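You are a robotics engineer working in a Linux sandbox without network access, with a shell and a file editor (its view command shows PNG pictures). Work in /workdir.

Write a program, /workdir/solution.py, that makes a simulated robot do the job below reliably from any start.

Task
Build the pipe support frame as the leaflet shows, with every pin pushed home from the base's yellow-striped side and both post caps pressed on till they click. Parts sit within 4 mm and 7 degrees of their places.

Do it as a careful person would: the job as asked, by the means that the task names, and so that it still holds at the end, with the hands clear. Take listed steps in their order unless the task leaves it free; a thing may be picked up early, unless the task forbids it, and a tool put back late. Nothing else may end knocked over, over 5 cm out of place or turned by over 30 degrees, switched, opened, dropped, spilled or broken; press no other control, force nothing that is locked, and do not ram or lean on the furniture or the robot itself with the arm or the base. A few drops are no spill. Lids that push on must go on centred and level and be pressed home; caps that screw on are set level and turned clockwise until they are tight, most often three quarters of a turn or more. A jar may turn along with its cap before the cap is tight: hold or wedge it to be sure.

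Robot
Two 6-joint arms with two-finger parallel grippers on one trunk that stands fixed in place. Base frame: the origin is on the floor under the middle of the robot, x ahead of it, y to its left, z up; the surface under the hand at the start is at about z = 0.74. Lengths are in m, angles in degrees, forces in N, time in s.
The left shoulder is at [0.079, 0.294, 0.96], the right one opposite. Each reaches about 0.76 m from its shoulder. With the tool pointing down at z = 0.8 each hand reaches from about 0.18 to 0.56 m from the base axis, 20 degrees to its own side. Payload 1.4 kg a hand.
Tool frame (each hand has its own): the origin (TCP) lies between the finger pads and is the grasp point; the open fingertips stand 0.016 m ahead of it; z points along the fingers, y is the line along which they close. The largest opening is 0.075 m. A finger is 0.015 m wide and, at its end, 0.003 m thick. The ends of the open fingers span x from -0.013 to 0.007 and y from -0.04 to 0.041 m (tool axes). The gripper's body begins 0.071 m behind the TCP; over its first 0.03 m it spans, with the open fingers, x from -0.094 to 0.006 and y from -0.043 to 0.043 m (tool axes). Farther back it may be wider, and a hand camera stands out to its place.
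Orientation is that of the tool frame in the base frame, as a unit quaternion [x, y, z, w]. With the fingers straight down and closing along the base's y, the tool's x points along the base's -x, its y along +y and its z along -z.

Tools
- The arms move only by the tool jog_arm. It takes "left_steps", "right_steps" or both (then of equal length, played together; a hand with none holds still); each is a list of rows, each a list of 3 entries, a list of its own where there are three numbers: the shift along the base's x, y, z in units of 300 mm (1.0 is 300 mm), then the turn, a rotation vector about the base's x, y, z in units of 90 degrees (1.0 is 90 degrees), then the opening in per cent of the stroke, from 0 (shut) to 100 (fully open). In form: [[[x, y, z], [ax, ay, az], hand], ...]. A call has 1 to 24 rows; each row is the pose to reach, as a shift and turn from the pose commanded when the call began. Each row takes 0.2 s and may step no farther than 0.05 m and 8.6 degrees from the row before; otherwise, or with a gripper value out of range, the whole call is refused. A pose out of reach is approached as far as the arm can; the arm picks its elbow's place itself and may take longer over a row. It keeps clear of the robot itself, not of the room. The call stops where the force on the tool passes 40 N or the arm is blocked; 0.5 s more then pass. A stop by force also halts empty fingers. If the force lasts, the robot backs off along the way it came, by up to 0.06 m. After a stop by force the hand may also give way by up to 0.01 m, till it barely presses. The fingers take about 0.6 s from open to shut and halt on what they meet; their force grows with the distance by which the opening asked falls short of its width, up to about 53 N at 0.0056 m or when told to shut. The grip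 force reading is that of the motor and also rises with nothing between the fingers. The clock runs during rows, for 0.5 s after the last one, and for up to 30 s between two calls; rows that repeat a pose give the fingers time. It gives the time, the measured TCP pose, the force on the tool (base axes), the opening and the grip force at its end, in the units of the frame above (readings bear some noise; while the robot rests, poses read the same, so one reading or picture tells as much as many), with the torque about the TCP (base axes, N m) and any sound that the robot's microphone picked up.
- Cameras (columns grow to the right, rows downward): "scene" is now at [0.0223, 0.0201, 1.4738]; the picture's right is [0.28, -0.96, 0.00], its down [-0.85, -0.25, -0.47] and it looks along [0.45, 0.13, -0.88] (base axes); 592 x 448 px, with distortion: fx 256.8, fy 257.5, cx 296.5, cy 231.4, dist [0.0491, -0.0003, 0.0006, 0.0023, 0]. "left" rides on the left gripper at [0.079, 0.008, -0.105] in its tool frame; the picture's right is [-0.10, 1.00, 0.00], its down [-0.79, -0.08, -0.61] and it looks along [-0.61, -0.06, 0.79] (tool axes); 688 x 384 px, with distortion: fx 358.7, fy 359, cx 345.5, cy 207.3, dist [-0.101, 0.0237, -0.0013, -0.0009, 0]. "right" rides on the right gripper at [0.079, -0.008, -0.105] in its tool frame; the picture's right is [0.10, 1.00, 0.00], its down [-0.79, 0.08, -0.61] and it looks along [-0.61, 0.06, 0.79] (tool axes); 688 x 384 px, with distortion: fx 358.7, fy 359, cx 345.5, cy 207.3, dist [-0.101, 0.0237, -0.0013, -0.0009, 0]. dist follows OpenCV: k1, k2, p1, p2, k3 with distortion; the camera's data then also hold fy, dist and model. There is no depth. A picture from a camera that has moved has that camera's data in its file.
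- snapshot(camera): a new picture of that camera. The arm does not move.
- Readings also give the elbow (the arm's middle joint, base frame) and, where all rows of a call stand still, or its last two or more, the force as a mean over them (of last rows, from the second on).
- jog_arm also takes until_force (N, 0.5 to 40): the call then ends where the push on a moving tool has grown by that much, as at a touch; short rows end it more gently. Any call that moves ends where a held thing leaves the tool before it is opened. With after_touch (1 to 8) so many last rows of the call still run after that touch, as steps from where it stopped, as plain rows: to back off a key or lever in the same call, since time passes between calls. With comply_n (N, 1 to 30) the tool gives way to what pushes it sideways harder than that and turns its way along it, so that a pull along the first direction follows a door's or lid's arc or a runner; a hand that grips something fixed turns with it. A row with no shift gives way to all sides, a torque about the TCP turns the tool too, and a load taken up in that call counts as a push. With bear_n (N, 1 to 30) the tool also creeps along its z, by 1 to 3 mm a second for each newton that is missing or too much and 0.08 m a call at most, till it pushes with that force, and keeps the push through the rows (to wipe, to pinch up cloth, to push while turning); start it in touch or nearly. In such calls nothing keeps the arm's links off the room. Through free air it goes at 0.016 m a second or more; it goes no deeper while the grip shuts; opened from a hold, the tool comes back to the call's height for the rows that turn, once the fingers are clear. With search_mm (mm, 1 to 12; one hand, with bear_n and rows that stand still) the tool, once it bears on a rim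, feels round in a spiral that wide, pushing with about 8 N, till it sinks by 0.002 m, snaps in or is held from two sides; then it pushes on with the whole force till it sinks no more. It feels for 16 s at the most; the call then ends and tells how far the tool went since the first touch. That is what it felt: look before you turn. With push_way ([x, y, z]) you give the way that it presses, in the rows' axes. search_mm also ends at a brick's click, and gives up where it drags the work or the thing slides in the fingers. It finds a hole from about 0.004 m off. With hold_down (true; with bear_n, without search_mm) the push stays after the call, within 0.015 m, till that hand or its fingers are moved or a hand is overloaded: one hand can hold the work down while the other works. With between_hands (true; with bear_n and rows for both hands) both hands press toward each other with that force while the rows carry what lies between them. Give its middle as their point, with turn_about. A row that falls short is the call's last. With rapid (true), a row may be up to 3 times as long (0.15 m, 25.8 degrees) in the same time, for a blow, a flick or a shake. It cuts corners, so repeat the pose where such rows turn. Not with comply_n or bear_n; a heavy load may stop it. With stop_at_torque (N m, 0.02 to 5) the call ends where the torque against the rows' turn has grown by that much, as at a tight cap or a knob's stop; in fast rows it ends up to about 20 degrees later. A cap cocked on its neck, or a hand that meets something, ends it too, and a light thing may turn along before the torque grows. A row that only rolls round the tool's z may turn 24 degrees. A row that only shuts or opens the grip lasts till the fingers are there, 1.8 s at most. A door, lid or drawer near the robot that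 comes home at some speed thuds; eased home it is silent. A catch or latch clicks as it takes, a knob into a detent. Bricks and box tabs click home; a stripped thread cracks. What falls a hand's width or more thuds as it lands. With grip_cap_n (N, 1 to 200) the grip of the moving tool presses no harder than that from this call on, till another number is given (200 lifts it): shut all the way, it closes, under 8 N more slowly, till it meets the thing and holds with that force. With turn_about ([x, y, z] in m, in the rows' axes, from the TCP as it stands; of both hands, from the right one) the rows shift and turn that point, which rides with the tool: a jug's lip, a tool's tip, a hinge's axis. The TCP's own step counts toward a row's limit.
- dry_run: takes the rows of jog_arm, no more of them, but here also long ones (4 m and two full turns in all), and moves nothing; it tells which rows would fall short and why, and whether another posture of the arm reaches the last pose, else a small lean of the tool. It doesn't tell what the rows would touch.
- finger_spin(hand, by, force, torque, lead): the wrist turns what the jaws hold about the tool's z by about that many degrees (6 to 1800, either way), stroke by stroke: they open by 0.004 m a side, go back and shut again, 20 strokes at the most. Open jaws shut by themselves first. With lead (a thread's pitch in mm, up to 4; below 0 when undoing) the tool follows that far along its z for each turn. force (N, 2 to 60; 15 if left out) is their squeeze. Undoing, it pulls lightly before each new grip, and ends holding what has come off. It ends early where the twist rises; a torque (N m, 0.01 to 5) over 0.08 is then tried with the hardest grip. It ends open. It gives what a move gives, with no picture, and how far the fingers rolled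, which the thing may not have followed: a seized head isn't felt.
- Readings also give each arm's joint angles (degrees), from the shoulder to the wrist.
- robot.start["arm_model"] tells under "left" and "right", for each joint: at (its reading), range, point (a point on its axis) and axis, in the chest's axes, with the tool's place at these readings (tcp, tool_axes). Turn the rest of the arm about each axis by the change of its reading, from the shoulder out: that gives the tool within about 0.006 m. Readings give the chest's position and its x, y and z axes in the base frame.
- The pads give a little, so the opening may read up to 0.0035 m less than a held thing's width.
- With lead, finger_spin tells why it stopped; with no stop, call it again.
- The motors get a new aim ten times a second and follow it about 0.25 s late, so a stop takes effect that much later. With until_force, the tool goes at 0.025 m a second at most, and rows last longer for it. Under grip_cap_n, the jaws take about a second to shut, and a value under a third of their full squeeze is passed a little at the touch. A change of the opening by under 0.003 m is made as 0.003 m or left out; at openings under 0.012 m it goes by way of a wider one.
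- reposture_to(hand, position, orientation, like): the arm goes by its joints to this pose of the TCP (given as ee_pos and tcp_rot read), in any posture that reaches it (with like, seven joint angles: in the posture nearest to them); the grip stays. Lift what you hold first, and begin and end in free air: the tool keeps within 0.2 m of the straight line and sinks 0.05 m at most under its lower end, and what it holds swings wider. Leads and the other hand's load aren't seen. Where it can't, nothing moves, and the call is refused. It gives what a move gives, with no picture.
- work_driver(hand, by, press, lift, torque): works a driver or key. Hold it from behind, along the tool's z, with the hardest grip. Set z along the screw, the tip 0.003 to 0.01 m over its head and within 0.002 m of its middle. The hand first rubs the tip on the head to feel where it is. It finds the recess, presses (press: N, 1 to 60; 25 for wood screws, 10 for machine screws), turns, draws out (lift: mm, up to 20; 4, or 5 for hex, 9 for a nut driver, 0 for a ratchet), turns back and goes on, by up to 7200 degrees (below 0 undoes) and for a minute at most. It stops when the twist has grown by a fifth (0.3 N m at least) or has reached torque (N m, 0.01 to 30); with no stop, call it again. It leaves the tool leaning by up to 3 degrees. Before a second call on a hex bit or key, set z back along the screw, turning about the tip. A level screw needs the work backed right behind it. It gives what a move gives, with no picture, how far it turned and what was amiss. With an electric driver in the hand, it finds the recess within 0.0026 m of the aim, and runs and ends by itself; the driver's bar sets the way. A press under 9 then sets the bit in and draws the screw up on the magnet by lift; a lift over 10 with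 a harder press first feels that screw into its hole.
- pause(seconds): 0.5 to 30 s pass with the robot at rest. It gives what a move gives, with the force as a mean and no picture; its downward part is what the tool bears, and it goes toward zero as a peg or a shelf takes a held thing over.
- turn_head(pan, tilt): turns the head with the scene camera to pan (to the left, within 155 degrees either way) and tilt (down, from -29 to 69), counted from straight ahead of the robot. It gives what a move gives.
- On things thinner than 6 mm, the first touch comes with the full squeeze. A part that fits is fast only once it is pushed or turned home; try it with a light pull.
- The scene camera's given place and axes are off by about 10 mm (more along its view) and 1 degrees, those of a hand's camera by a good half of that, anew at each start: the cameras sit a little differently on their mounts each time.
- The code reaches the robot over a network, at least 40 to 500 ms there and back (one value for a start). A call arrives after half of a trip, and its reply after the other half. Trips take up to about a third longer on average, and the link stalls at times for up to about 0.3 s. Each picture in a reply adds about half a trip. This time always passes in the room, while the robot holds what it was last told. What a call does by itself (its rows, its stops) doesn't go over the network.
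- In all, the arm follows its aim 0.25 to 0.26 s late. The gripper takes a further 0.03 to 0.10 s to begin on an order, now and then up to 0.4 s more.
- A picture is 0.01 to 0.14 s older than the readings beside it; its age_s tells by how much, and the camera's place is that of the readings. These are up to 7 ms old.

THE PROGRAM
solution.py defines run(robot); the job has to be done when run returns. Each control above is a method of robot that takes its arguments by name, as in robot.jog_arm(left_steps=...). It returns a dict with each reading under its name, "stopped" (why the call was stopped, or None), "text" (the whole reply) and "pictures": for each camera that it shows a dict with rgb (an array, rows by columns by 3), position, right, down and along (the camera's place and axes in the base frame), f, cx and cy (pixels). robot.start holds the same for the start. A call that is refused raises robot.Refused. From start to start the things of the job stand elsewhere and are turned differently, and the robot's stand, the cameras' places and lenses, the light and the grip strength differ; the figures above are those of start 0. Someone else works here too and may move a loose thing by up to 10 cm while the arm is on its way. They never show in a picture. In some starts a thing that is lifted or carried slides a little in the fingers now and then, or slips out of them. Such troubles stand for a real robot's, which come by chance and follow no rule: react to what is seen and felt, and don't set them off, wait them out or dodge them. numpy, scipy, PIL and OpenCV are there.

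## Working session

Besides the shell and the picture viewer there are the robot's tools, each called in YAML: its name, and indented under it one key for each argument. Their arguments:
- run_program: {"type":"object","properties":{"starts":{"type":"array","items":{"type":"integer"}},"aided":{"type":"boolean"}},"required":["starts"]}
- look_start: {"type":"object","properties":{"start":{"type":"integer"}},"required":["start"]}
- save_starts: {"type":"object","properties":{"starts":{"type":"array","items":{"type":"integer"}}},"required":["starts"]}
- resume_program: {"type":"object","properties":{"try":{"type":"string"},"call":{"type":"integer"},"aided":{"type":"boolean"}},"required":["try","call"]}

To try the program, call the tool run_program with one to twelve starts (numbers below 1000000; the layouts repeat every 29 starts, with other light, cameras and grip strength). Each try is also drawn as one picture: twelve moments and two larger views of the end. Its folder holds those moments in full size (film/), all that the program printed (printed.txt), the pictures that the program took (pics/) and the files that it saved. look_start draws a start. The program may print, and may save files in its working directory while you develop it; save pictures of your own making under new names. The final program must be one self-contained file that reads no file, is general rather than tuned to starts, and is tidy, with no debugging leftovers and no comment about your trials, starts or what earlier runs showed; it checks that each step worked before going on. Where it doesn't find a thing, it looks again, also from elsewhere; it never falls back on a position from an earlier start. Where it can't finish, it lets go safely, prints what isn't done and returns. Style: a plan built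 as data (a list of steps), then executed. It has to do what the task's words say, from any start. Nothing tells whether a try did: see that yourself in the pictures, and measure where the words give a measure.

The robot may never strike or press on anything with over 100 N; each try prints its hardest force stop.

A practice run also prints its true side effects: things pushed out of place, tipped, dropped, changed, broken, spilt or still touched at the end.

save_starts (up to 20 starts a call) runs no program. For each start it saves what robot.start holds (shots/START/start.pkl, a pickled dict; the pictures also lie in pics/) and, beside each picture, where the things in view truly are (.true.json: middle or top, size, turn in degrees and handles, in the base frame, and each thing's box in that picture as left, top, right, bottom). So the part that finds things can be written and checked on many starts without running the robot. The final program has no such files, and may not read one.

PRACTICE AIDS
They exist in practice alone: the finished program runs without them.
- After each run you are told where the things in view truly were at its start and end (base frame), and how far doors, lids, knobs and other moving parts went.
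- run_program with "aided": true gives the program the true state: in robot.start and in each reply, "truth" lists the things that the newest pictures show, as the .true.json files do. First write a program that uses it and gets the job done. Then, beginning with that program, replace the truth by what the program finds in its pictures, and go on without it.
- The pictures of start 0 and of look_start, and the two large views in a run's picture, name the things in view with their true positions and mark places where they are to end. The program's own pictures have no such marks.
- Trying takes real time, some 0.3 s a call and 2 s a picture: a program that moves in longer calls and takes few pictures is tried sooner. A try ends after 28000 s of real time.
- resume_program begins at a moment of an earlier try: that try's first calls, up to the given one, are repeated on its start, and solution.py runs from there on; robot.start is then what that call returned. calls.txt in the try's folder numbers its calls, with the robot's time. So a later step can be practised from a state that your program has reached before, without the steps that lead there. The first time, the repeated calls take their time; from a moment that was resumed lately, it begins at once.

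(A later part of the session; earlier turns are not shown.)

```bash
cd /workdir; cat src/50_arm.py src/70_handle.py
```

```text
# ---------------------------------------------------------------- an arm

class Setback(Exception):
    """A step didn't go as planned; it may be tried again."""


WOBBLE = spread(0.6, 0.1)
MARGIN = 0.025
LEEWAY = 2.5 * MM
HELD_UP = 8
STRETCHED = 36
TRUNK = Obstacles([(np.eye(4), ROOM[:3]), (np.eye(4), SHOULDERS)])


class Arm:
    """One arm. Its poses are true ones: the belief holds the flaws by which its readings differ.

    The joints trail their command, so they are commanded past the posture that is wanted, by `trim`.
    """

    def __init__(self, bench, name, side):
        self.bench, self.belief, self.name, self.side = bench, bench.belief, name, side
        rest = rest_frames(side)
        self.links = np.array([rest[0], *(inverse(rest[:-1]) @ rest[1:])])
        into = inverse(rest) @ shift(y=0.3 * side)
        self.limbs = [(joint, apply(into[joint], beads(a, b, 0.7 * radius) * MM), radius * MM)
                      for joint, a, b, radius in LIMBS]
        self.upper_arm = Obstacles([(into[1], UPPER_ARM)])
        self.reading = self.joints = self.command = self.width = self.load = self.retreat = None
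        self.trim, self.trail = np.zeros(6), np.zeros((0, 6))
        self.opening = STROKE
        self.parking = shift(0.16, 0.5 * side, 1.0) @ tool_turn(60 * side, 10)
        self.belief.set((self, 0), np.eye(4), spread(14, (1, 1, 0.6)))
        for joint, offset in enumerate((0.7, 0.7, 3.5, 3, 3), start=1):
            self.belief.set((self, joint), np.eye(4), spread(0.6, (0.1, 0.1, offset)))
        self.belief.set((self, "wobble"), np.eye(4), WOBBLE)
        self.belief.set((self, "camera"), MOUNTS[name], spread((3.5, 3.5, 7), 0.6))

    def take_in(self, reply):
        self.reading = pose(reply[self.name + "_ee_pos"], Rotation.from_quat(reply[self.name + "_tcp_rot"]).as_matrix())
        self.width = reply[self.name + "_width"] / MM
        before, self.joints = self.joints, joints_for(self.side, self.reading[None])[0]
        if before is not None:
            self.belief.fade((self, "wobble"), np.exp(-np.linalg.norm(self.joints - before) / 15), WOBBLE)

    def guess(self):
        """The tool's pose."""
        guess = self.belief.fixed(np.eye(4))
        for joint, angle in enumerate(self.joints - REST):
            guess = guess @ self.links[joint] @ self.belief[self, joint] @ spin(EZ, angle)
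        return guess @ self.belief[self, "wobble"] @ self.links[6]

    def camera(self):
        return self.guess() @ self.belief[self, "camera"]

    def frames(self, joints):
        means = self.belief.means
        flawed = [self.links[joint] @ means[self, joint] for joint in range(6)]
        return chain(flawed + [means[self, "wobble"] @ self.links[6]], joints)

    @property
    def tool(self):
        return self.frames(self.joints)[0, 6]

    def readings(self, joints):
        return chain(self.links, joints)[:, 6]

    def solve(self, tools):
        """The joint readings at which the tool truly takes these poses."""
        shape, tools = tools.shape[:-2], tools.reshape(-1, 4, 4)
        joints = joints_for(self.side, tools)
        for _ in range(5):
            joints = joints_for(self.side, self.readings(joints) @ inverse(self.frames(joints)[:, 6]) @ tools)
        return joints.reshape(*shape, 6)

    def clouds(self, frames, opening, laden):
        """The arm, its hand and its load for some of its frames, as Obstacles.room takes them."""
        clouds = [(frames[:, joint], points, radius) for joint, points, radius in self.limbs]
        clouds.append((frames[:, 6], hand_skin(max(self.width, self.opening) if opening is None else opening), 0))
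        if self.load and laden:
            clouds.append((frames[:, 6] @ self.belief.means[self.load], self.load.shape.skin, 0))
        return clouds

    def room(self, obstacles, joints, opening=None, laden=True):
        """The free room round the arm at these postures. Its controller keeps the hand off the robot as it is read."""
        true, as_read = self.frames(joints), chain(self.links, joints)
        return np.min([obstacles.room(self.clouds(true, opening, laden)), self.room_from_robot(true, opening, laden),
                       3 * (self.room_from_robot(as_read, opening, False) - 4 * MM)], axis=0)

    def room_from_robot(self, frames, opening, laden):
        hand, back = self.clouds(frames, opening, laden)[4:], inverse(frames[:, 1])
        return np.minimum(TRUNK.room(hand), self.upper_arm.room([(back @ frame, *balls) for frame, *balls in hand]))

    def bodies(self, joints=None):
        """The arm and its hand as boxes, as Obstacles takes them."""
        frames = self.frames(self.joints if joints is None else joints)[0]
        bodies = [(frames[6], hand_shape(round(self.width)).bulk)]
        for joint, points, radius in self.limbs:
            along = points[-1] - points[0]
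            turn = Rotation.align_vectors([along], [EZ])[0].as_matrix()
            bulk = [(-radius, radius), (-radius, radius), (-radius, np.linalg.norm(along) + radius)]
            bodies.append((frames[joint] @ pose(points[0], turn), np.array([bulk])))
        return bodies

    def swept(self, tools):
        """The boxes that the arm and its hand take up at some tool poses."""
        return [body for joints in self.solve(tools) for body in self.bodies(joints)]

    def rate(self, sweeps, obstacles, opening=None, least=LEEWAY, ample=10 * MM, laden=False):
        """What each of some runs of tool poses costs in nearness to obstacles and joint limits; inf if it can't be.

        Moves that are planned ahead, with some room at the least, also keep farther from the joints' limits.
        """
        joints = joints_for(self.side, sweeps.reshape(-1, 4, 4)).reshape(*sweeps.shape[:2], 6)
        likely = joint_slack(joints).min(axis=1) > -12
        if likely.any():
            joints[likely] = self.solve(sweeps[likely])
        slack, elbow = joint_slack(joints).min(axis=1), joints[..., 2].min(axis=1)
        cost, reached = np.full(len(sweeps), np.inf), (slack > 3) & (elbow > STRETCHED) if least > 0 else slack > 1
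        if reached.any():
            room = self.room(obstacles, joints[reached].reshape(-1, 6), opening, laden)
            room = room.reshape(reached.sum(), -1).min(axis=1)
            tight = np.clip((ample - room) / (ample - least), 0, None)
            strain = np.clip([1.5 - slack / 8, 1 + (STRETCHED - elbow) / 10], 0, None)[:, reached]
            cost[reached] = np.where(room > least, 3 * tight ** 2 + (strain ** 2).sum(axis=0), np.inf)
        return cost

    def rows(self, postures):
        """jog_arm's rows that lead through these postures."""
        start, readings = self.readings(self.command)[0], self.readings(postures + self.trim)
        turns = Rotation.from_matrix(readings[:, :3, :3] @ start[:3, :3].T).as_rotvec() / (90 * DEG)
        moves = (readings[:, :3, 3] - start[:3, 3]) / 0.3
        return [[move.tolist(), turn.tolist(), 100 * self.opening / STROKE] for move, turn in zip(moves, turns)]

    @property
    def wanted(self):
        return self.command - self.trim

    def take_up_lag(self, free):
        """Trims the command by the joints' lag. In free air, lag beyond friction's is put down to the controller."""
        lag = self.command - self.joints
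        self.trim = np.clip(lag, -FREE_LAG, FREE_LAG)
        if free:
            self.trim = np.where(np.abs(lag) > FREE_LAG, 0.3 * self.trim, lag)
            self.command = self.joints + self.trim

    def swing(self, goal, touching=False, rows=1):
        """Straight in joint angles to a posture."""
        for count in itertools.count(rows):
            postures = np.linspace(self.wanted, goal, count + 1)
            path = self.readings(postures)
            short = all(distance < 0.03 and angle < 6.5 for distance, angle in map(gap, path, path[1:]))
            if short and np.abs(postures[1] - postures[0]).max() < 7:
                return self.bench.jog({self: postures[1:]}, touching)

    def glide(self, goal, pace=10, touching=False):
        """In a straight line to a pose, at pace mm a row."""
        postures = self.solve(line_between(self.frames(self.wanted)[0, 6], goal, pace, 4))
        if joint_slack(postures[-1]) < min(0.5, joint_slack(self.joints)):
            raise Setback(f"the {self.name} hand can't reach")
        return self.bench.jog({self: postures}, touching)

    def torques(self, posture, point, force):
        axes = self.frames(posture)[0, :6]
        return np.cross(axes[:, :3, 2], point - axes[:, :3, 3]) @ force

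    def push(self, reply, way):
        """The force (N) with which the hand pushes along `way`, as a reply reads."""
        return -np.dot(reply[self.name + "_wrist_force"], way)

    def lean(self, tool, point, force):
        """Bears on what the hand touches at point with a force (N), so that the joints' give leaves the tool's pose."""
        posture = self.solve(tool)
        return self.swing(posture + self.torques(posture, point, force) / STIFFNESS, touching=True, rows=3)

    def settle(self, goal, within=0.6):
        """Glides to a pose again and again till the joints' friction lets the tool rest within so many mm."""
        for _ in range(6):
            distance, angle = gap(self.tool, goal)
            if distance < within * MM and angle < 0.7 * within:
                break
            self.glide(goal)

    def short_of(self, goal, way, points):
        """How far the hindmost of some points (tool axes) lies short of its place with the tool at goal."""
        return ((apply(goal, points) - apply(self.tool, points)) @ way).max()

    def run_up(self, goal, way, short):
        """Comes along `way` in small steps till it is so much short of goal, and again till it is dead on line."""
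        for _ in range(3):
            for back in (7, 4.5, 2, 0):
                mark = pose(-way * (short + back * MM)) @ goal
                self.glide(mark, 4)
            if np.linalg.norm(np.cross((mark - self.tool)[:3, 3], way)) < 0.6 * MM:
                break

    def probe(self, goal, way, marks, points):
        """Goes along `way` through marks (m short of goal) till something holds it up; gives how far short it stays."""
        levers = self.torques(self.joints, self.tool[:3, 3], way)
        lag = np.clip(HELD_UP * (levers ** 2 / STIFFNESS).sum() * DEG, 2 * MM, 4 * MM)
        for mark in marks:
            push = self.push(self.glide(pose(-way * mark) @ goal, 4, touching=True), way)
            short = self.short_of(goal, way, points)
            if short - mark > lag or push > 2 * HELD_UP and short - mark > MM:
                self.glide(pose(-way * (short - lag / 3)) @ goal, 4, touching=True)
                break
        return short

    def back_out(self):
        """Goes straight back to where the hand was last free."""
        goal, self.retreat = self.retreat, None
        self.glide(goal, 6, touching=True)

    def route(self, goal, more):
        """The postures at the corners of a way to a pose that keeps clear of everything known, and of more boxes."""
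        ends = np.array([self.joints, self.solve(goal)])
        if joint_slack(ends[1]) < 1:
            raise Setback(f"the {self.name} hand can't reach")
        obstacles = self.bench.obstacles(self, more=more)
        rooms = self.room(obstacles, ends)
        if rooms[1] < -3 * MM:
            raise Setback(f"the {self.name} hand has no room")
        tools = np.array([self.tool, goal])
        raised = [shift(z=up) @ tool @ shift(z=-back) @ spin(EY, -pitch) for tool in tools
                  for up in (0, 0.04, 0.1, 0.16) for back in (0, 0.05, 0.1) for pitch in (0, 25)]
        trails = [way_out(end, partial(self.room, obstacles), self.bench.rng) for end in ends]
        hints = np.vstack([self.solve(np.array(raised)), self.solve(self.parking)[None], *trails, self.trail[-30:]])
        for margin in self.bench.caution * MARGIN * np.array([1, 0.6, 0.35, 0.2, 0.2, 0.15]):
            def spare(joints):
                away = np.linalg.norm((joints[:, None] - ends) * LEVERS, axis=2)
                needed = np.minimum(rooms - 0.3 * np.abs(rooms) - 0.5 * MM + 4 * margin * away, margin).min(axis=1)
                return self.room(obstacles, joints) - needed

            route = find_route(*ends, hints, spare, self.bench.rng)
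            if route is not None:
                self.trail = np.vstack([self.trail, ends[0], route])
                return route
        raise Setback(f"the {self.name} hand finds no free way")

    def travel(self, goal, more=()):
        """Goes to a pose, and plans its way anew if it strays from it."""
        for _ in range(3):
            for corner in self.route(goal, more):
                self.swing(corner)
                self.take_up_lag(free=True)
                if gap(self.tool, self.frames(corner)[0, 6])[0] > 0.018:
                    break
            else:
                return
        raise Setback(f"the {self.name} hand stops short")

    @property
    def parked(self):
        return gap(self.tool, self.parking)[0] < 0.03

    def park(self):
        """Takes the hand out of the other's way and out of the scene camera's view of the table."""
        if not self.parked:
            self.travel(self.parking)

    def withdraw(self):
        """Backs the hand straight off whatever lies between or before its fingers."""
        sweeps = np.vstack([ways_out(self.tool[None], length)[0, :, 1:] for length in (0.06, 0.04, 0.02)])
        cost = self.rate(sweeps, self.bench.obstacles(self), least=-4 * MM, ample=20 * MM, laden=True)
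        if np.isfinite(cost.min()):
            self.glide(sweeps[(cost + np.repeat((0, 1.5, 3), 3)).argmin(), -1])

    def set_grip(self, opening, touching=False):
        self.opening = min(opening, STROKE)
        self.swing(self.wanted, touching, rows=4)

    def reopen(self, opening):
        """Sets the empty fingers to another opening, after backing off from whatever they would meet on the way."""
        if abs(opening - self.opening) > 3:
            obstacles, widths = self.bench.obstacles(self), np.linspace(self.width, opening, 8)
            for _ in range(2):
                if min(self.room(obstacles, self.joints, width)[0] for width in widths) < 4 * MM:
                    self.withdraw()
            self.set_grip(opening)


def ways_out(tools, length):
    """For each tool pose, three straight runs away from it: backwards, upwards and between the two."""
    back = -tools[:, None, :3, 2]
    ways = unit(back + np.array([0, 1, 100])[:, None] * EZ)
    return shifts(ways[:, :, None] * np.array([0, 0.25, 0.55, 1])[:, None] * length) @ tools[:, None, None]


# ---------------------------------------------------------------- taking parts up and putting them down

ON_TABLE = spread((1, 1, 0.2), (0.05, 0.05, 1))
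NUDGED = spread((25, 25, 0.3), (0.05, 0.05, 12))
GRIPPED = spread((1, 0.4, 1), (0.6, 1.2, 0.6))
CANTED = spread((2, 1, 2), (4, 2.4, 3))
SLID = spread((5, 0.5, 5), (1, 7, 1))
< truncated lines 298-314 >
...: int


def carrying_cants(part):
    return LEVEL if part.kind == "pin" else CANTS


def drags(place):
    """Short shifts that bring a part nearer to where the hands work best, the most telling first."""
    way = np.sign(HANDY - place[0, 3])
    return np.array([shift(way * length * np.cos(turn * DEG), length * np.sin(turn * DEG))
                     for length in (0.036, 0.026, 0.016) for turn in (0, -40, 40)])


class Handler:
    def __init__(self, bench):
        self.bench, self.belief = bench, bench.belief
        self.work_area = []

    def picks(self, arm, part, place, chosen, cants, but=()):
        """pick_costs for a part, were it at place and some things not there. Holds that have failed cost more."""
        obstacles = self.bench.obstacles(arm, [part, *but], [(place, part.shape.bulk)], arms=False)
        grips = GRIPS[part.kind]
        costs, tools = pick_costs(arm, grips, place, obstacles, chosen, cants), grips.twins @ grips.holds[:, None]
        for tool in (tool for hand, tool in part.tried if hand is arm):
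            costs += 2 * np.exp(-(((tools - tool) * [2, 2, 2, 40]) ** 2).sum(axis=(2, 3)))[..., None, None]
        return costs

    def choose(self, part, later=None, place=None, but=(), cants=LEVEL):
        """The cheapest grasp of a part, given what each arm's holds cost later on, or None."""
        grasps, own = [], GRIPS[part.kind].costs
        place = self.bench.place(part) if place is None else place
        for arm, costs in (later or dict.fromkeys(self.bench.arms, 0 * own)).items():
            if np.isfinite(costs).any():
                total = self.picks(arm, part, place, np.isfinite(costs), cants, but)
                total += (costs + own)[:, None, None, None]
                grasps.append(Grasp(total.min(), arm, part, cants, *np.unravel_index(total.argmin(), total.shape)))
        return min((grasp for grasp in grasps if np.isfinite(grasp.cost)), key=lambda grasp: grasp.cost, default=None)

    def approach(self, grasp):
        """The tool's poses from the grasp outwards."""
        grips = GRIPS[grasp.part.kind]
        sweeps = pick_sweeps(self.bench.place(grasp.part), grips.holds[[grasp.hold]], grips.twins, grasp.cants)
        return sweeps[0, grasp.twin, grasp.cant, grasp.way]

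    def is_upright_cap(self, part):
        return part.kind == "cap" and self.bench.place(part)[2, 2] > 0.9

    def suppose_upturned(self, cap):
        place = self.bench.place(cap) @ RESTS["cap"][1]
        self.bench.put(cap, None, place, in_axes(place, 9 * ON_TABLE))

    def feel_top(self, grasp):
        """Pinches the top of a cap, which looks much the same either way up, to make sure that it is the wide head."""
        arm, tool, opening = grasp.arm, self.approach(grasp)[0], grasp.arm.opening
        top = apply(self.bench.place(grasp.part), CAP_HEIGHT * MM * EZ)
        arm.settle(shift(z=top[2] - 5 * MM - apply(tool, FINGER_END)[:, 2].min()) @ tool, 0.8)
        arm.set_grip(0, touching=True)
        width = arm.width
        arm.set_grip(opening, touching=True)
        if abs(width - PLUG_WIDTH) < 7.5:
            self.suppose_upturned(grasp.part)
            raise Setback("a cap stands on its head")

    def confirm(self, arm, part):
        """Measures a part that is about to be taken, and makes sure that it still lies as the grasp was planned."""
        before = self.bench.place(part)
        self.belief.loosen(part, in_axes(before, ON_TABLE))
        if not self.bench.look(arm, part, in_axes(before, NUDGED / (16 if part.kind == "pin" else 1))):
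            if self.is_upright_cap(part):
                self.suppose_upturned(part)
                if self.bench.look(arm, part, in_axes(before, NUDGED / 9)):
                    raise Setback("a cap stands on its head")
            part.credit = -1
            raise Setback(f"a {part.kind} isn't where it was")
        distance, angle = gap(before, self.bench.place(part))
        if distance > 0.01 or angle > 8:
            part.tried = []
            raise Setback(f"a {part.kind} has moved")

    def close_on(self, grasp):
        """Shuts the fingers on a part; gives by what step the pads are off their aim."""
        arm, part, grips = grasp.arm, grasp.part, GRIPS[grasp.part.kind]
        self.bench.other(arm).park()
        part.tried.append((arm, grips.twins[grasp.twin] @ grips.holds[grasp.hold]))
        roomy = arm.room(self.bench.obstacles(arm), arm.solve(self.approach(grasp)[3:]), STROKE)[0] > 8 * MM
        arm.reopen(STROKE if roomy else grips.widths[grasp.hold] + PLAY)
        arm.travel(self.approach(grasp)[3])
        self.confirm(arm, part)
        arm.opening = grips.widths[grasp.hold] + PLAY
        arm.glide(self.approach(grasp)[3])
        arm.glide(self.approach(grasp)[2])
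        if self.bench.measure(self.bench.snap(arm), part) is False:
            self.confirm(arm, part)
        arm.glide(self.approach(grasp)[1])
        if self.is_upright_cap(part):
            self.feel_top(grasp)
        arm.settle(self.approach(grasp)[0], 0.8)
        off = step_between(self.approach(grasp)[0] @ pose(PAD), arm.tool @ pose(PAD))
        if np.linalg.norm(off[:3]) > 4 * MM:
            raise Setback(f"something keeps the fingers off a {part.kind}")
        arm.set_grip(0, touching=True)
        return off

    def take(self, grasp):
        """Grips a part and lifts it."""
        arm, part, grips = grasp.arm, grasp.part, GRIPS[grasp.part.kind]
        off = self.close_on(grasp)
        if abs(arm.width - grips.widths[grasp.hold]) > 5:
            raise Setback(f"the {part.kind} isn't between the fingers")
        hold = nudge(grips.holds[grasp.hold] @ pose(PAD), off * [1, 0, 1, 0, 1, 0]) @ pose(-PAD)
        self.lift(arm, part, hold, CANTED if grasp.cant else GRIPPED)
        part.tried.pop()

    def pluck(self, grasp):
        """Takes up a part by feel alone, with the fingers wide open."""
        arm = grasp.arm
        self.bench.other(arm).park()
        arm.reopen(STROKE)
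        arm.travel(self.approach(grasp)[3])
        arm.glide(self.approach(grasp)[0], 4)
        arm.set_grip(0, touching=True)
        self.lift(arm, grasp.part, GRIPS[grasp.part.kind].holds[grasp.hold], SLID)

    def lift(self, arm, part, hold, doubt):
        self.bench.put(part, arm, inverse(hold), spread(0, 0))
        self.loosen_load(arm, doubt)
        for lifted in LIFTS @ arm.tool:
            if joint_slack(arm.solve(lifted)) > 1:
                arm.glide(lifted, 5)
                break
        arm.withdraw()
        self.check_load(arm, [self.bench.snap(arm)])

    def about_pads(self, arm, cov):
        """A covariance of the load's pose in the fingers, given in tool axes about the pads, in the load's axes."""
        to_load = adjoint(inverse(self.belief.means[arm.load]) @ pose(PAD))
        return to_load @ cov @ to_load.T

    def loosen_load(self, arm, cov):
        self.belief.loosen(arm.load, self.about_pads(arm, cov))

    def check_load(self, arm, pictures):
        """Measures how the load sits in the fingers, where it may have slid; gives whether it sits as it did."""
        if arm.width < 8:
            raise Setback(f"the {arm.load.kind} has slipped out")
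        self.loosen_load(arm, SLID / 400)
        slid = self.bench.follow(pictures, arm.load, self.about_pads(arm, SLID))
        return any([self.bench.measure(picture, arm.load) for picture in pictures]) and not slid

    def spots(self, part, rest, avoid):
        """Free places for a part to rest in, by spot and turn; the spots nearest to it come first."""
        here = self.bench.place(part)[:3, 3]
        grid = np.array([(x, y, TABLE) for x in np.arange(0.21, 0.64, 0.02) for y in np.arange(-0.6, 0.6, 0.02)])
        grid = grid[np.argsort(np.linalg.norm(grid - here, axis=1))]
        places = shifts(grid)[:, None] @ np.array(turns_about(EZ, 8)) @ rest
        others = self.bench.bodies(thing for thing in self.bench.things if thing is not part)
        obstacles = Obstacles([(shift(0.03, 0, -0.05), ROOM[:1]), *self.bench.keep_out, *others, *avoid])
        corners = np.vstack([list(itertools.product(*limits)) for limits in part.shape.bulk])
        flat = places.reshape(-1, 4, 4)
        free = self.bench.table_room(apply(flat, corners)).min(axis=1) > 0.012
        free[free] = obstacles.room([(flat[free], part.shape.skin, 0)]) > 0.022
        found, free = [], free.reshape(places.shape[:2])
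        for i in np.flatnonzero(free.any(axis=1)):
            if all(np.linalg.norm(grid[i] - grid[j]) > 0.055 or (free[i] & ~free[j]).any() for j in found):
                found.append(i)
        return [places[i][free[i]] for i in found]

    def set_down(self, arm, place):
        """Puts the load down on the table."""
        part = arm.load
        arm.travel(shift(z=HOVER + 0.008) @ place @ inverse(self.belief.means[part]))
        self.check_load(arm, [self.bench.snap(arm)])
        goal = place @ inverse(self.belief.means[part])
        arm.glide(shift(z=0.008) @ goal)
        arm.probe(goal, -EZ, np.arange(4, -16, -2.5) * MM, [PAD])
        arm.set_grip(arm.width + 12)
        self.bench.put(part, None, place, in_axes(place, 4 * ON_TABLE))
        arm.withdraw()
        arm.set_grip(STROKE)
        self.bench.look(arm, part, in_axes(place, NUDGED / 9))

    def move(self, part, rests, suits=None, avoid=()):
        """Moves a part to the nearest free place that suits(place); gives whether there is one that a hand can do."""
        grips, here, cants = GRIPS[part.kind], self.bench.place(part), carrying_cants(part)
        picks = {arm: self.picks(arm, part, here, grips.every, cants).min(axis=(1, 2, 3)) + grips.costs
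                 for arm in self.bench.arms}
        arms = sorted((arm for arm in picks if np.isfinite(picks[arm].min())), key=lambda arm: picks[arm].min())
        for rest, more, arm in itertools.product(rests, (self.work_area, []), arms):
            obstacles = self.bench.obstacles(arm, [part], arms=False)
            for places in self.spots(part, rest, [*avoid, *more])[:40]:
                later = put_costs(arm, grips, places, -EZ, 0, obstacles, picks[arm] < picks[arm].min() + 5)
                totals = (later + picks[arm][:, None]).min(axis=0)
                for i in np.argsort(totals)[:4]:
                    if np.isfinite(totals[i]) and (suits is None or suits(places[i])):
                        self.take(self.choose(part, {arm: later[:, i]}, cants=cants))
                        self.set_down(arm, places[i])
                        return True
        return False

    def drag_out(self, part):
        """Drags a part out of a spot where the jaws can't close squarely on it; gives whether a hand can."""
        grasp = self.choose(part, cants=AWKWARD)
        if not grasp:
            return False
        arm, tools, opening = grasp.arm, self.approach(grasp), GRIPS[part.kind].widths[grasp.hold] + PLAY
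        pads, steps = pose(apply(tools[0], PAD)), drags(self.bench.place(part))
        moves = steps @ pads @ spin(EZ, AWKWARD[grasp.cant, 1]) @ inverse(pads)
        obstacles = self.bench.obstacles(arm, [part], arms=False)
        free = obstacles.room([(shift(z=0.008) @ moves @ self.bench.place(part), part.shape.skin, 0)]) > 0.007
        free &= np.isfinite(arm.rate(steps[:, None] @ tools, obstacles, opening))
        if free.any():
            self.close_on(grasp)
            arm.glide(steps[free][0] @ arm.tool, 4, touching=True)
            arm.set_grip(opening)
            place = moves[free][0] @ self.bench.place(part)
            self.bench.put(part, None, place, in_axes(place, 9 * ON_TABLE))
            arm.withdraw()
            self.bench.look(arm, part, in_axes(place, NUDGED / 9))
        return free.any()

    def free(self, part):
        """Makes a part that no hand can take free to be taken; gives whether there was anything to do."""
        others = [other for other in self.bench.things if other.loose and other is not part]
        place = self.bench.place(part)
        if self.choose(part, cants=carrying_cants(part)):
            return False
        grasp, room = self.choose(part, but=others, cants=carrying_cants(part)), []
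        if not grasp:
            if self.drag_out(part):
                return True
            grasp, room = self.choose(part, but=others, cants=AWKWARD), [(drags(place)[0] @ place, part.shape.bulk)]
        room = room + grasp.arm.swept(self.approach(grasp)) if grasp else []
        in_the_way = [other for other in self.bench.loose_in(room) if other is not part]
        in_the_way.sort(key=lambda other: gap(self.bench.place(other), place)[0])
        return any(self.move(other, RESTS[other.kind][:2], avoid=room) for other in in_the_way)

    def clear(self, bodies, but=()):
        """Moves the loose parts, but for some, out of some boxes."""
        for _ in range(12):
            in_the_way = [part for part in self.bench.loose_in(bodies) if part not in but]
            if not in_the_way:
                return
            in_the_way.sort(key=lambda part: -np.ptp(part.shape.skin, axis=0).max())
            if not any(self.move(part, RESTS[part.kind][:2], avoid=bodies) for part in in_the_way):
                if not any(self.free(part) for part in in_the_way):
                    break
        raise Setback(f"a {in_the_way[0].kind} can't be moved out of the way")

    def lay_anew(self, parts, later):
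        """Lays one of some parts so that a hold suits both there and later on, or makes a step to that end."""
        def suits(part, place):
            middle = pose(place[:3, 3])
            return all(self.choose(part, later, jolted) for jolted in middle @ JOLTS @ inverse(middle) @ place)

        def tipped(part, place):
            return ((place @ GRIPS[part.kind].twins)[:, 2, :3] @ self.bench.place(part)[2, :3]).max() < 0.5

        def roomy(part, place):
            return gap(place, self.bench.place(part))[0] > 0.1 and self.bench.gap_to_fixtures(part, place) > 0.045

        moved = (self.move(part, RESTS[part.kind], partial(test, part))
                 for test in (suits, tipped, roomy) for part in parts)
        if not (any(moved) or any(map(self.free, parts))):
            raise Setback(f"no {parts[0].kind} can be taken")

    def unload(self, arm):
        """Puts down what the hand holds, in any way that it can rest."""
        part, hold = arm.load, inverse(self.belief.means[arm.load])
        obstacles = self.bench.obstacles(arm)
        for rest, avoid in itertools.product(RESTS[part.kind], (self.work_area, [])):
            for places in self.spots(part, rest, avoid):
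                places = (places[:, None] @ GRIPS[part.kind].twins).reshape(-1, 4, 4)
                costs = arm.rate(put_sweeps(places, -EZ, 0, hold[None])[0], obstacles, arm.width + 10, least=0)
                if np.isfinite(costs.min()):
                    return self.set_down(arm, places[costs.argmin()])
        raise Setback(f"no place to put the {part.kind} down")
```

```bash
cd /workdir; cat src/78_build.py; sed -n 5,28p src/70_handle.py
```

```text
# ---------------------------------------------------------------- building the frame

@dataclass
class Fitting:
    """How a kind of part goes into its place. Lengths are in mm."""
    noses: list         # the points that go in first
    sure: float         # the doubt about them that will do for a try
    pitch: float        # between the spots that are tried when they miss
    enough: float       # how far short of home the part may be let go
    home: float         # how far short of home it may seem to be
    seated: np.ndarray  # how it may lie in its place
    forces: tuple       # the presses (N) that are tried in turn to bring it home


FITTINGS = {
    "post": Fitting([(0, 0, 0)], 1.3, 4, 7, 2.5, spread((0.7, 0.7, 2), (0.8, 0.8, 1.5)), (4, 8)),
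    "pin": Fitting([(PIN_TIP, 0, 0)], 0.8, 3, 12, 1.5, spread((3, 0.7, 0.7), (0.1, 1.5, 1.5)), (4, 8, 12)),
    "bar": Fitting([(-POST_X, 0, 0), (POST_X, 0, 0)], 0.5, 1.5, 7, 2, spread((1, 1, 2), (2, 0.7, 0.5)), (4, 8)),
    "cradle": Fitting([(0, 0, 0)], 0.8, 3, 6, 2, spread((1.5, 1, 2), (2, 1, 2)), (4, 8)),
    "cap": Fitting([(0, 0, 0)], 0.6, 1.8, 5.5, 3, spread((1, 1, 2), (2, 2, 2)), (30, 34, 36)),
}
PERCHED = "cradle", "cap"
ASKEW = 7, 2.8, 6
SHOVED = spread((1.5, 1.5, 0.01), (0.01, 0.01, 0.7))
ROCKED = spread((0.2, 0.2, 0.01), (0.3, 0.3, 0.3))
SITES = [(x, y, skew) for x in (0.445, 0.46, 0.43)
         for y, skew in ((0.03, 8), (0, 8), (0.045, 0), (-0.03, 8), (0.02, 18))]
EASY = 20
AROUND = [radius * np.array([np.cos(a * DEG), np.sin(a * DEG)])
          for radius, first in ((1, 0), (1.75, 30)) for a in first + np.array([0, 180, 60, 240, 120, 300])]


class Builder(Handler):
    def __init__(self, bench, slots):
        super().__init__(bench)
        self.slots = slots

    @property
    def base(self):
        return self.bench.of_kind("base")[0]

    def goal(self, slot):
        """Where the slot truly is, going by the parts that lead to it."""
        place = slot.place
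        leaders = [self.belief.means[leader.part] for leader in slot.led_by]
        if len(leaders) == 1:
            place = leaders[0] @ inverse(slot.led_by[0].place) @ place
        elif leaders:
            left, right = (apply(leader, POST_LENGTH * MM * EZ) for leader in leaders)
            turn = np.arctan2(*(right - left)[1::-1])
            place = pose((*(left + right)[:2] / 2, place[2, 3]), EZ * turn)
        return self.bench.place(self.base) @ place

    def way(self, slot):
        return self.bench.place(self.base)[:3, :3] @ slot.way

    def leaders(self, slot):
        return [leader.part for leader in slot.led_by] or [self.base]

    def around(self, slot):
        return [self.base, *(leader.part for leader in slot.led_by)]

    # ------------------------------------------------------------ getting ready

    def ease(self, place):
        """What the hardest places would cost the hands with the base standing at place; inf if one is out of reach."""
        loose = [thing for thing in self.bench.things if thing.loose]
        arms, standing, total = self.bench.arms, [(place, self.base.shape.bulk)], 0
        if self.bench.gap_to_fixtures(self.base, place) < 0.01:
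            return np.inf
        for slot in self.slots:
            goal, way, grips = place @ slot.place, place[:3, :3] @ slot.way, GRIPS[slot.kind]
            if slot.kind != "cap" and np.isfinite(total):
                obstacles = self.bench.obstacles(but=[self.base, *loose], more=standing)
                total += min((put_costs(arm, grips, goal @ grips.twins, way, slot.travel, obstacles, grips.costs < 1.8)
                              + grips.costs[:, None]).min() for arm in arms)
            if slot.kind == "pin" and np.isfinite(total):
                pushes = PUSHES["pin"]
                goals = goal @ pushes.twins
                costs = (put_costs(arm, pushes, goals, way, 0.02, obstacles, pushes.every) for arm in arms)
                total += 0 if any(np.isfinite(cost).any() for cost in costs) else np.inf
            standing.append((goal, SHAPES[slot.kind].bulk))
        return total

    def choose_site(self):
        """The pose (x, y, yaw) in which the frame is best built: the base's own, if that will do."""
        place = self.bench.place(self.base)
        here = np.array([*place[:2, 3], heading(place)])
        if abs(wrap(here[2] + 90)) < 30 and self.ease(place) < EASY:
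            return here
        middle = np.mean([self.bench.place(rack)[1, 3] for rack in self.bench.of_kind("rack")])
        side, rated = np.sign(middle), []
        for x, y, skew in SITES:
            site = np.array([x, middle + side * y, -90 - side * skew])
            rated.append((self.ease(flat_pose(*site)), site))
            if rated[-1][0] < EASY:
                break
        cost, site = min(rated, key=lambda pair: pair[0])
        if np.isinf(cost):
            raise Setback("there is no room to build")
        return site

    def set_up_base(self):
        """Brings the base's striped side round to the robot, with free room about it."""
        if any(slot.part for slot in self.slots):
            return
        site = self.choose_site()
        mover, self.work_area = Mover(self.bench, self.base), [(flat_pose(*site), WORK_AREA)]
        if not mover.stands_at(site):
            hauls = mover.plan(site)
            self.clear(mover.swept(hauls))
            for haul in hauls:
                mover.haul(haul)
        if not mover.stands_at(site):
            raise Setback("the base hasn't reached its place")

    # ------------------------------------------------------------ bringing a part

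    def costs_at(self, slot, but, least):
        """What each arm's holds cost if they are to bring a part into the slot, by hold and twin."""
        grips = GRIPS[slot.kind]
        return {arm: put_costs(arm, grips, self.goal(slot) @ grips.twins, self.way(slot), slot.travel,
                               self.bench.obstacles(arm, but, arms=False), grips.every, least)
                for arm in self.bench.arms}

    def best_grasp(self, slot, parts, costs, but=()):
        later = {arm: cost.min(axis=1) for arm, cost in costs.items()}
        grasps = filter(None, (self.choose(part, later, but=but) for part in parts))
        return min(grasps, key=lambda g: g.cost + 3 * gap(self.bench.place(g.part), self.goal(slot))[0], default=None)

    def room_for(self, slot, arm, hold, costs):
        """The boxes that the hand and its load pass through at the slot."""
        grips = GRIPS[slot.kind]
        goal = self.goal(slot) @ grips.twins[costs[arm][hold].argmin()]
        tools = put_sweeps(goal[None], self.way(slot), slot.travel, grips.holds[[hold]])[0, 0]
        return arm.swept(tools) + [(tool @ inverse(grips.holds[hold]), SHAPES[slot.kind].bulk) for tool in tools]

    def fetch(self, slot):
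        """Takes up a part for the slot, making room or laying it anew if need be; gives the arm that holds it."""
        least = LEEWAY
        for _ in range(6):
            parts = [part for part in self.bench.of_kind(slot.kind) if part.loose]
            if not parts:
                raise Setback(f"no {slot.kind} is to be seen")
            costs = self.costs_at(slot, parts, least)
            if grasp := self.best_grasp(slot, parts, costs):
                self.take(grasp)
                return grasp.arm
            others = [part for part in self.bench.things if part.loose and part.kind != slot.kind]
            ideal = self.costs_at(slot, parts + others, least)
            if grasp := self.best_grasp(slot, parts, ideal, others):
                room = self.room_for(slot, grasp.arm, grasp.hold, ideal) + grasp.arm.swept(self.approach(grasp))
                self.clear(room, parts)
            elif any(np.isfinite(cost).any() for cost in ideal.values()):
                self.lay_anew(parts, {arm: cost.min(axis=1) for arm, cost in ideal.items()})
            else:
                least = 0
        raise Setback(f"no {slot.kind} can be taken")

    def tool_for(self, arm, slot, twin, short):
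        """The tool's pose with its load short of home by so many m."""
        return pose(-self.way(slot) * short) @ self.goal(slot) @ twin @ inverse(self.belief.means[arm.load])

    def best_twin(self, arm, slot):
        twins, hold = GRIPS[slot.kind].twins, inverse(self.belief.means[arm.load])
        sweeps = put_sweeps(self.goal(slot) @ twins, self.way(slot), slot.travel, hold[None])[0]
        cost = arm.rate(sweeps, self.bench.obstacles(arm, arms=False), arm.width + 8, least=0)
        if np.isinf(cost.min()):
            raise Setback(f"the {slot.kind} sits badly in the fingers")
        return twins[(cost + 0.3 * np.abs(sweeps[:, 0, 2, 1])).argmin()]

    # ------------------------------------------------------------ putting it in

    def misfits(self, arm, slot):
        """For each nose of the load, the guess of how it stands to the nearest part that it is to meet."""
        found = []
        for nose in FITTINGS[slot.kind].noses:
            here = self.bench.guess(arm.load) @ pose(np.array(nose) * MM)
            leader = min(self.leaders(slot), key=lambda part: gap(self.bench.place(part), here.mean)[0])
            there = self.bench.guess(leader)
            found.append((there @ (inverse(there.mean) @ here.mean)).inverse() @ here)
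        return found

    def doubts_at_mouth(self, arm, slot):
        across = np.eye(6)
        along = self.bench.place(arm.load)[:3, :3].T @ self.way(slot)
        across[:3, :3] -= 0.7 * np.outer(along, along)
        return [size_of(across @ self.belief.doubt(guess) @ across.T) for guess in self.misfits(arm, slot)]

    def watch(self, eyes, arm, slot):
        """Looks at the load and the frame; gives whether the load sits as it did, and what was seen of the frame."""
        pictures = [self.bench.snap(eye) for eye in eyes]
        seen = {self.bench.measure(picture, thing) for picture in pictures for thing in self.around(slot)}
        return self.check_load(arm, pictures), seen

    def line_up(self, arm, slot, twin, wary):
        """Holds the load just before the slot's mouth, with the other hand's camera helping where need be."""
        helper, fitting = self.bench.other(arm), FITTINGS[slot.kind]
        steady_before, seen_before = self.watch([arm], arm, slot)
        arm.settle(self.tool_for(arm, slot, twin, slot.travel + 9 * MM), 1.5)
        steady, seen = self.watch([arm], arm, slot)
        steady, seen = steady and steady_before and not wary, seen | seen_before
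        for _ in range(2):
            doubts = self.doubts_at_mouth(arm, slot)
            if max(doubts) < fitting.sure * MM and steady and True in seen:
                break
            point = apply(self.bench.place(arm.load), np.array(fitting.noses[np.argmax(doubts)]) * MM)
            later = arm.bodies(arm.solve(self.tool_for(arm, slot, twin, 0)))
            view = self.bench.best_view(helper, point, [arm.load, *self.leaders(slot)], self.misfits(arm, slot), later)
            if view is None:
                break
            helper.reopen(STROKE)
            helper.travel(view)
            steady, more = self.watch([helper, arm], arm, slot)
            seen |= more
        if False in seen and True not in seen:
            self.base.credit = 0
            raise Setback("the frame isn't where it was")

    def feed(self, arm, slot):
        """Slides the load in, and tries a little aside or aslant where it is held up; gives how far short it stays."""
        fitting, way = FITTINGS[slot.kind], self.way(slot)
        twin = self.best_twin(arm, slot)
        arm.travel(self.tool_for(arm, slot, twin, slot.travel + HOVER))
        across = np.linalg.svd(way[None])[2][1:]
        mouth = slot.travel - np.arange(-0.5, 10, 2.5) * MM
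        marks = np.r_[mouth[mouth > 0], beads(max(mouth[-1], 0), 0, 0.007)[1:], -np.arange(2, 8, 2) * MM]
        asides, slants, aside, slant = itertools.cycle(AROUND), itertools.cycle(AROUND), np.zeros(2), np.zeros(2)
        for attempt in range(len(AROUND) + 2):
            self.line_up(arm, slot, twin, attempt > 0)
            noses = apply(self.belief.means[arm.load], np.array(fitting.noses) * MM)
            pivot = pose(apply(self.tool_for(arm, slot, twin, slot.travel), noses.mean(axis=0)))
            change = pivot @ pose(aside @ across * fitting.pitch * MM, slant @ across * 2.5 * DEG) @ inverse(pivot)
            goal, along = change @ self.tool_for(arm, slot, twin, 0), change[:3, :3] @ way
            arm.run_up(goal, along, slot.travel + 2.5 * MM)
            arm.retreat = pose(-along * (slot.travel + HOVER)) @ goal
            short = arm.probe(goal, along, marks, noses)
            if short < fitting.enough * MM:
                return short
            arm.back_out()
            self.loosen_load(arm, GRIPPED)
            for leader in slot.led_by:
                self.belief.loosen(leader.part, ROCKED)
            if attempt and short > slot.travel - 0.014:
                aside = next(asides)
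            elif attempt:
                slant = next(slants)
        raise Setback(f"the {slot.kind} doesn't go in")

    def seat(self, slot, short):
        """Takes the slot's part to sit so far short of home, and the base to have been jarred a little."""
        place = inverse(self.bench.place(self.base)) @ self.goal(slot)
        self.bench.put(slot.part, self.base, pose(-slot.way * max(short, 0)) @ place, FITTINGS[slot.kind].seated)
        self.belief.loosen(self.base, SHOVED)

    def mount(self, slot):
        """Fills a slot and makes sure that the part is home."""
        if not slot.part:
            arm = self.fetch(slot)
            self.bench.clicked = False
            short = self.feed(arm, slot)
            self.bench.other(arm).park()
            arm.set_grip(arm.width + 9)
            slot.part, arm.retreat = arm.load, None
            self.seat(slot, short)
            arm.withdraw()
        self.secure(slot)

    # ------------------------------------------------------------ making sure

    def inspect(self, slot, views):
        """Gives how far the part in a slot is short of home, aside (both in mm) and turned (degrees); None if unseen.

        It is looked at from elsewhere than some views, to which the new ones are added.
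        """
        part, around = slot.part, self.around(slot)
        point = self.bench.place(part)[:3, 3] + (0.12 * EZ if slot.kind == "post" else 0)
        near, far = sorted(self.bench.arms, key=lambda arm: np.linalg.norm(arm.tool[:3, 3] - point))
        for arm in (near, near, far):
            self.bench.other(arm).park()
            view = self.bench.best_view(arm, point, [part, *around], [self.belief[part]], unlike=views)
            if view is not None:
                views.append(view)
                arm.reopen(STROKE)
                arm.travel(view)
                if self.bench.look(arm, part, 6 * FITTINGS[slot.kind].seated, around):
                    off = step_between(self.goal(slot), self.bench.place(part))
                    way = slot.place[:3, :3].T @ slot.way
                    aside = np.linalg.norm(np.cross(off[:3], way))
                    return -off[:3] @ way / MM, aside / MM, np.linalg.norm(off[3:]) / DEG
        return None

    def examine(self, slot):
        """Inspects a part; gives how far it is short of home and turned. Two bad findings out of three give it up."""
        views, good, bad, expected = [], [], 0, self.belief.means[slot.part]
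        while bad < 2:
            found = self.inspect(slot, views) or ((0, 0, 0) if self.clicked(slot) else None)
            if found and (slot.kind not in PERCHED or self.clicked(slot) or all(np.less(found, ASKEW))):
                good.append(found)
                if len(good) > bad:
                    return np.mean(good, axis=0)[::2]
            else:
                bad += 1
            self.bench.put(slot.part, self.base, expected, FITTINGS[slot.kind].seated)
        self.vacate(slot)
        raise Setback(f"the {slot.name} doesn't sit in its place")

    def clicked(self, slot):
        return slot.kind == "cap" and self.bench.clicked

    def press(self, slot, force):
        """Pushes a part towards home with the fingertips, no harder than force."""
        part, pushes, way = slot.part, PUSHES[slot.kind], self.way(slot)
        place = self.bench.place(part)
        short = max((self.goal(slot) - place)[:3, 3] @ way, 0)
        homes = pose(way * short) @ place @ pushes.twins
        options = []
        for arm in self.bench.arms:
            obstacles = self.bench.obstacles(arm, [part], arms=False)
            costs = put_costs(arm, pushes, homes, way, short + 5 * MM, obstacles, pushes.every)
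            costs += pushes.costs[:, None] + np.linalg.norm(arm.tool[:3, 3] - place[:3, 3])
            options.append((costs.min(), arm, *np.unravel_index(costs.argmin(), costs.shape)))
        cost, arm, hold, twin = min(options, key=lambda option: option[0])
        if np.isinf(cost):
            raise Setback(f"no finger reaches the {slot.name}")
        goal = homes[twin] @ pushes.holds[hold]
        self.bench.other(arm).park()
        arm.reopen(pushes.widths[hold])
        arm.travel(pose(-way * (short + 5 * MM + HOVER)) @ goal)
        arm.retreat = arm.tool
        arm.run_up(goal, way, short + 5 * MM)
        short = arm.probe(goal, way, np.arange(short + 2 * MM, -0.012, -2.5 * MM), [FINGERTIP])
        touch = pose(-way * short) @ goal
        for push in np.arange(4, 1.8 * force, 4):
            felt = arm.push(arm.lean(touch, apply(touch, FINGERTIP), push * way), way)
            if self.bench.clicked or min(push, felt) >= force or gap(arm.tool, touch)[0] > (4 + 0.35 * push) * MM:
                break
        arm.swing(arm.solve(touch), touching=True, rows=3)
        arm.back_out()
        self.seat(slot, short)

    def vacate(self, slot):
        """Gives up the part in a slot. One that may still be perched there is felt for and taken off."""
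        part, slot.part = slot.part, None
        self.bench.put(part, None, shift(z=5 * MM) @ self.goal(slot), spread(0, 0))
        grasp = slot.kind in PERCHED and self.choose(part)
        if grasp:
            self.pluck(grasp)
        else:
            self.bench.lose(part)

    def secure(self, slot):
        """Inspects a part and presses it till it is home."""
        fitting = FITTINGS[slot.kind]
        for force in (*fitting.forces, None):
            short, turned = self.examine(slot)
            if short < (fitting.home if force else 3) and turned < 6 and (self.clicked(slot) or slot.kind != "cap"):
                return
            if force:
                self.press(slot, force)
        raise Setback(f"the {slot.name} isn't home")

    def let_go(self):
        """Frees both hands, puts down what they hold, and parks them."""
        for arm in self.bench.arms:
            if arm.load and arm.width < 8:
                self.bench.lose(arm.load)
            if not arm.load and arm.opening < arm.width:
                arm.set_grip(arm.width + 12)
            if arm.retreat is not None:
                arm.back_out()
        for arm in sorted(self.bench.arms, key=lambda arm: bool(arm.load)):
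            if arm.load:
                self.unload(arm)
            if not arm.parked and arm.room(self.bench.obstacles(arm), arm.joints)[0] < 0.025:
                arm.withdraw()
            arm.park()
ON_TABLE = spread((1, 1, 0.2), (0.05, 0.05, 1))
NUDGED = spread((25, 25, 0.3), (0.05, 0.05, 12))
GRIPPED = spread((1, 0.4, 1), (0.6, 1.2, 0.6))
CANTED = spread((2, 1, 2), (4, 2.4, 3))
SLID = spread((5, 0.5, 5), (1, 7, 1))
LIFTS = np.array([shift(z=z) for z in (0.02, 0.012, 0.005)])
HANDY = 0.42
JOLTS = np.array([pose(np.array((x, y, 0)) * MM, EZ * turn * DEG) for x, y, turn in
                  ((0, 0, 0), (6, 0, 3), (-6, 0, -3), (0, 6, -3), (0, -6, 3))])


@dataclass
class Grasp:
    """A way to take a part: the indices are those of pick_costs."""
    cost: float
    arm: Arm
    part: Thing
    cants: np.ndarray
    hold: int
    twin: int
    cant: int
    way: int
```

```bash
cd /workdir; tools/n 042_start376 470 570 | cut -c1-190 | tail -70; cat tools/drop.py
```

```text
[486] !! ['stopped in row 4 (right hand): the held thing left the tool; the commanded pose is now the measured one']
[487] PRINT fit the lower crossbar: stopped in row 4 (right hand): the held thing left the tool; the commanded pose is now the measured one
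[487] travel right [0.16, -0.5, 1.0]
[494]   search 494 bar new FOUND c0 [0.256, 0.06, 0.74] y88 t0 n382 sup 0.78 sur 10 col 0.96 sh 1.00 ok | [0.26, 0.06, 0.74] y92 t0 n381 sup 0.78 sur 10 col 0.96 sh 1.00 
[494] peer_at bar [0.257, 0.061, 0.74]
[495] travel right [0.298, -0.075, 0.891]
[498]   search 498 bar old FOUND c1 [0.256, 0.064, 0.74] y88 t0 n416 sup 0.77 sur 1 col 0.92 sh 0.97 ok | [0.26, 0.064, 0.74] y92 t0 n416 sup 0.77 sur 6 col 0.92 sh 0.97 
[498] mount ======== lower crossbar
[498] take right bar cost 4.3 hold 37 [-40.   0.  18.] lean 20 twin 0 cant 0 way 2
[498] travel right [0.253, 0.025, 0.814]
[507]   pinch right 29.8
[529] DROP bar [0.444, -0.035, 0.977]
[532] PRINT fit the lower crossbar: dropped
[532] travel right [0.16, -0.5, 1.0]
[536]   search 536 bar new none [0.848, -0.524, 0.74] y148 t0 n310 sup 0.19 sur 5 col 0.69 sh 1.00 no | [0.848, -0.516, 0.74] y152 t0 n310 sup 0.19 sur 6 col 0.69 sh 1.00
[536] peer_at cap [0.792, 0.3, 0.74]
[536] travel left [0.628, 0.382, 0.84]
[540]   search 540 bar new none [0.821, 0.275, 0.76] y92 t90 n304 sup 0.18 sur 3 col 0.65 sh 0.81 no | [0.716, 0.212, 0.74] y140 t0 n257 sup 0.11 sur 1 col 0.81 sh 0.73 n
[540] peer_at cap [0.612, 0.3, 0.74]
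[540] travel left [0.53, 0.366, 0.85]
[543]   search 543 bar new FOUND c1 [0.524, 0.028, 0.74] y100 t0 n280 sup 0.84 sur 2 col 0.77 sh 0.84 ok | [0.52, 0.024, 0.74] y96 t0 n280 sup 0.84 sur 7 col 0.77 sh 0.84
[543] mount ======== lower crossbar
[543] take right bar cost 3.5 hold 89 [15.  0. 18.] lean 16 twin 1 cant 2 way 0
[543] travel left [0.16, 0.5, 1.0]
[545] travel right [0.52, 0.001, 0.812]
[558]   pinch right 29.8
[561] set_down bar [0.25, 0.04, 0.74]
[561] travel right [0.25, 0.055, 0.782]
[563] !! ["right hand out of reach, approached as far as the arm can: row 9 (row 9: the arm can't take that pose from this posture; short by 0.01 m and 6.0 degrees)"]
[564] PRINT fit the lower crossbar: row 1 steps farther than a row can; nothing moved
[564] set_down bar [0.25, 0.06, 0.74]
[564] travel right [0.25, 0.075, 0.782]
[564] PRINT fit the lower crossbar: the right hand can't reach
[564] set_down bar [0.25, 0.06, 0.74]
[564] travel right [0.25, 0.075, 0.782]
[564] PRINT fit the lower crossbar: the right hand can't reach
[564] set_down bar [0.25, 0.06, 0.74]
[564] travel right [0.25, 0.075, 0.782]
[564] PRINT fit the lower crossbar: the right hand can't reach
[564] set_down bar [0.25, 0.06, 0.74]
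[564] travel right [0.25, 0.075, 0.782]
[564] PRINT fit the lower crossbar: the right hand can't reach
[564] set_down bar [0.25, 0.06, 0.74]
[564] travel right [0.25, 0.075, 0.782]
[564] PRINT fit the lower crossbar: the right hand can't reach
[564] set_down bar [0.25, 0.06, 0.74]
[564] travel right [0.25, 0.075, 0.782]
[564] PRINT clear the hands: the right hand can't reach
[564] set_down bar [0.25, 0.06, 0.74]
[564] travel right [0.25, 0.075, 0.782]
[564] PRINT clear the hands: the right hand can't reach
[564] set_down bar [0.25, 0.06, 0.74]
[564] travel right [0.25, 0.075, 0.782]
[564] PRINT clear the hands: the right hand can't reach
[564] set_down bar [0.25, 0.06, 0.74]
[564] travel right [0.25, 0.075, 0.782]
[564] PRINT clear the hands: the right hand can't reach
[564] set_down bar [0.25, 0.06, 0.74]
[564] travel right [0.25, 0.075, 0.782]
[564] PRINT clear the hands: the right hand can't reach
[564] set_down bar [0.25, 0.06, 0.74]
[564] travel right [0.25, 0.075, 0.782]
[564] PRINT clear the hands: the right hand can't reach
[564] set_down bar [0.25, 0.06, 0.74]
[564] travel right [0.25, 0.075, 0.782]
[564] PRINT clear the hands: the right hand can't reach
[564] set_down bar [0.25, 0.06, 0.74]
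[564] travel right [0.25, 0.075, 0.782]
[564] PRINT clear the hands: the right hand can't reach
[564] PRINT Not done: fit the lower crossbar; fit the cradle on the lower crossbar; fit the pin at 135 mm in the left post; fit the pin at 135 mm in the right post; fit t

# dev only: lets a carried part fall now and then, to exercise the recovery
DROP=dict(rng=None,on=False,n=0)
_feed=Builder.feed
def feed(self,arm,slot):
    if DROP['rng'] is None: DROP['rng']=np.random.default_rng(zlib.crc32(self.bench.robot.start['pictures']['scene']['rgb'].tobytes()))
    rng=DROP['rng']
    if DROP['n']<5 and rng.random()<{'pin':.07,'post':.15,'bar':.3,'cradle':.4,'cap':.4}[slot.kind]:
        DROP['n']+=1
        route=[arm.joints,*arm.route(self.tool_for(arm,slot,self.best_twin(arm,slot),slot.travel+HOVER),())]
        path=np.vstack([joint_line(a,b,0.03)[1:] for a,b in zip(route,route[1:])])
        k=1+int(rng.uniform(.1,1)*(len(path)-1))
        for q in path[:k][::-1][::1][::-1]: arm.swing(q)
        _print(f'[{len(CALLS)}] DROP',slot.kind,xyz(self.bench.place(arm.load))); note('DROP',slot.kind,xyz(self.bench.place(arm.load)))
        try: arm.set_grip(arm.width+25); self.bench.robot.pause(seconds=1); arm.set_grip(0)
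        except Setback: arm.set_grip(0)
        raise Setback('dropped')
    return _feed(self,arm,slot)
Builder.feed=feed
```

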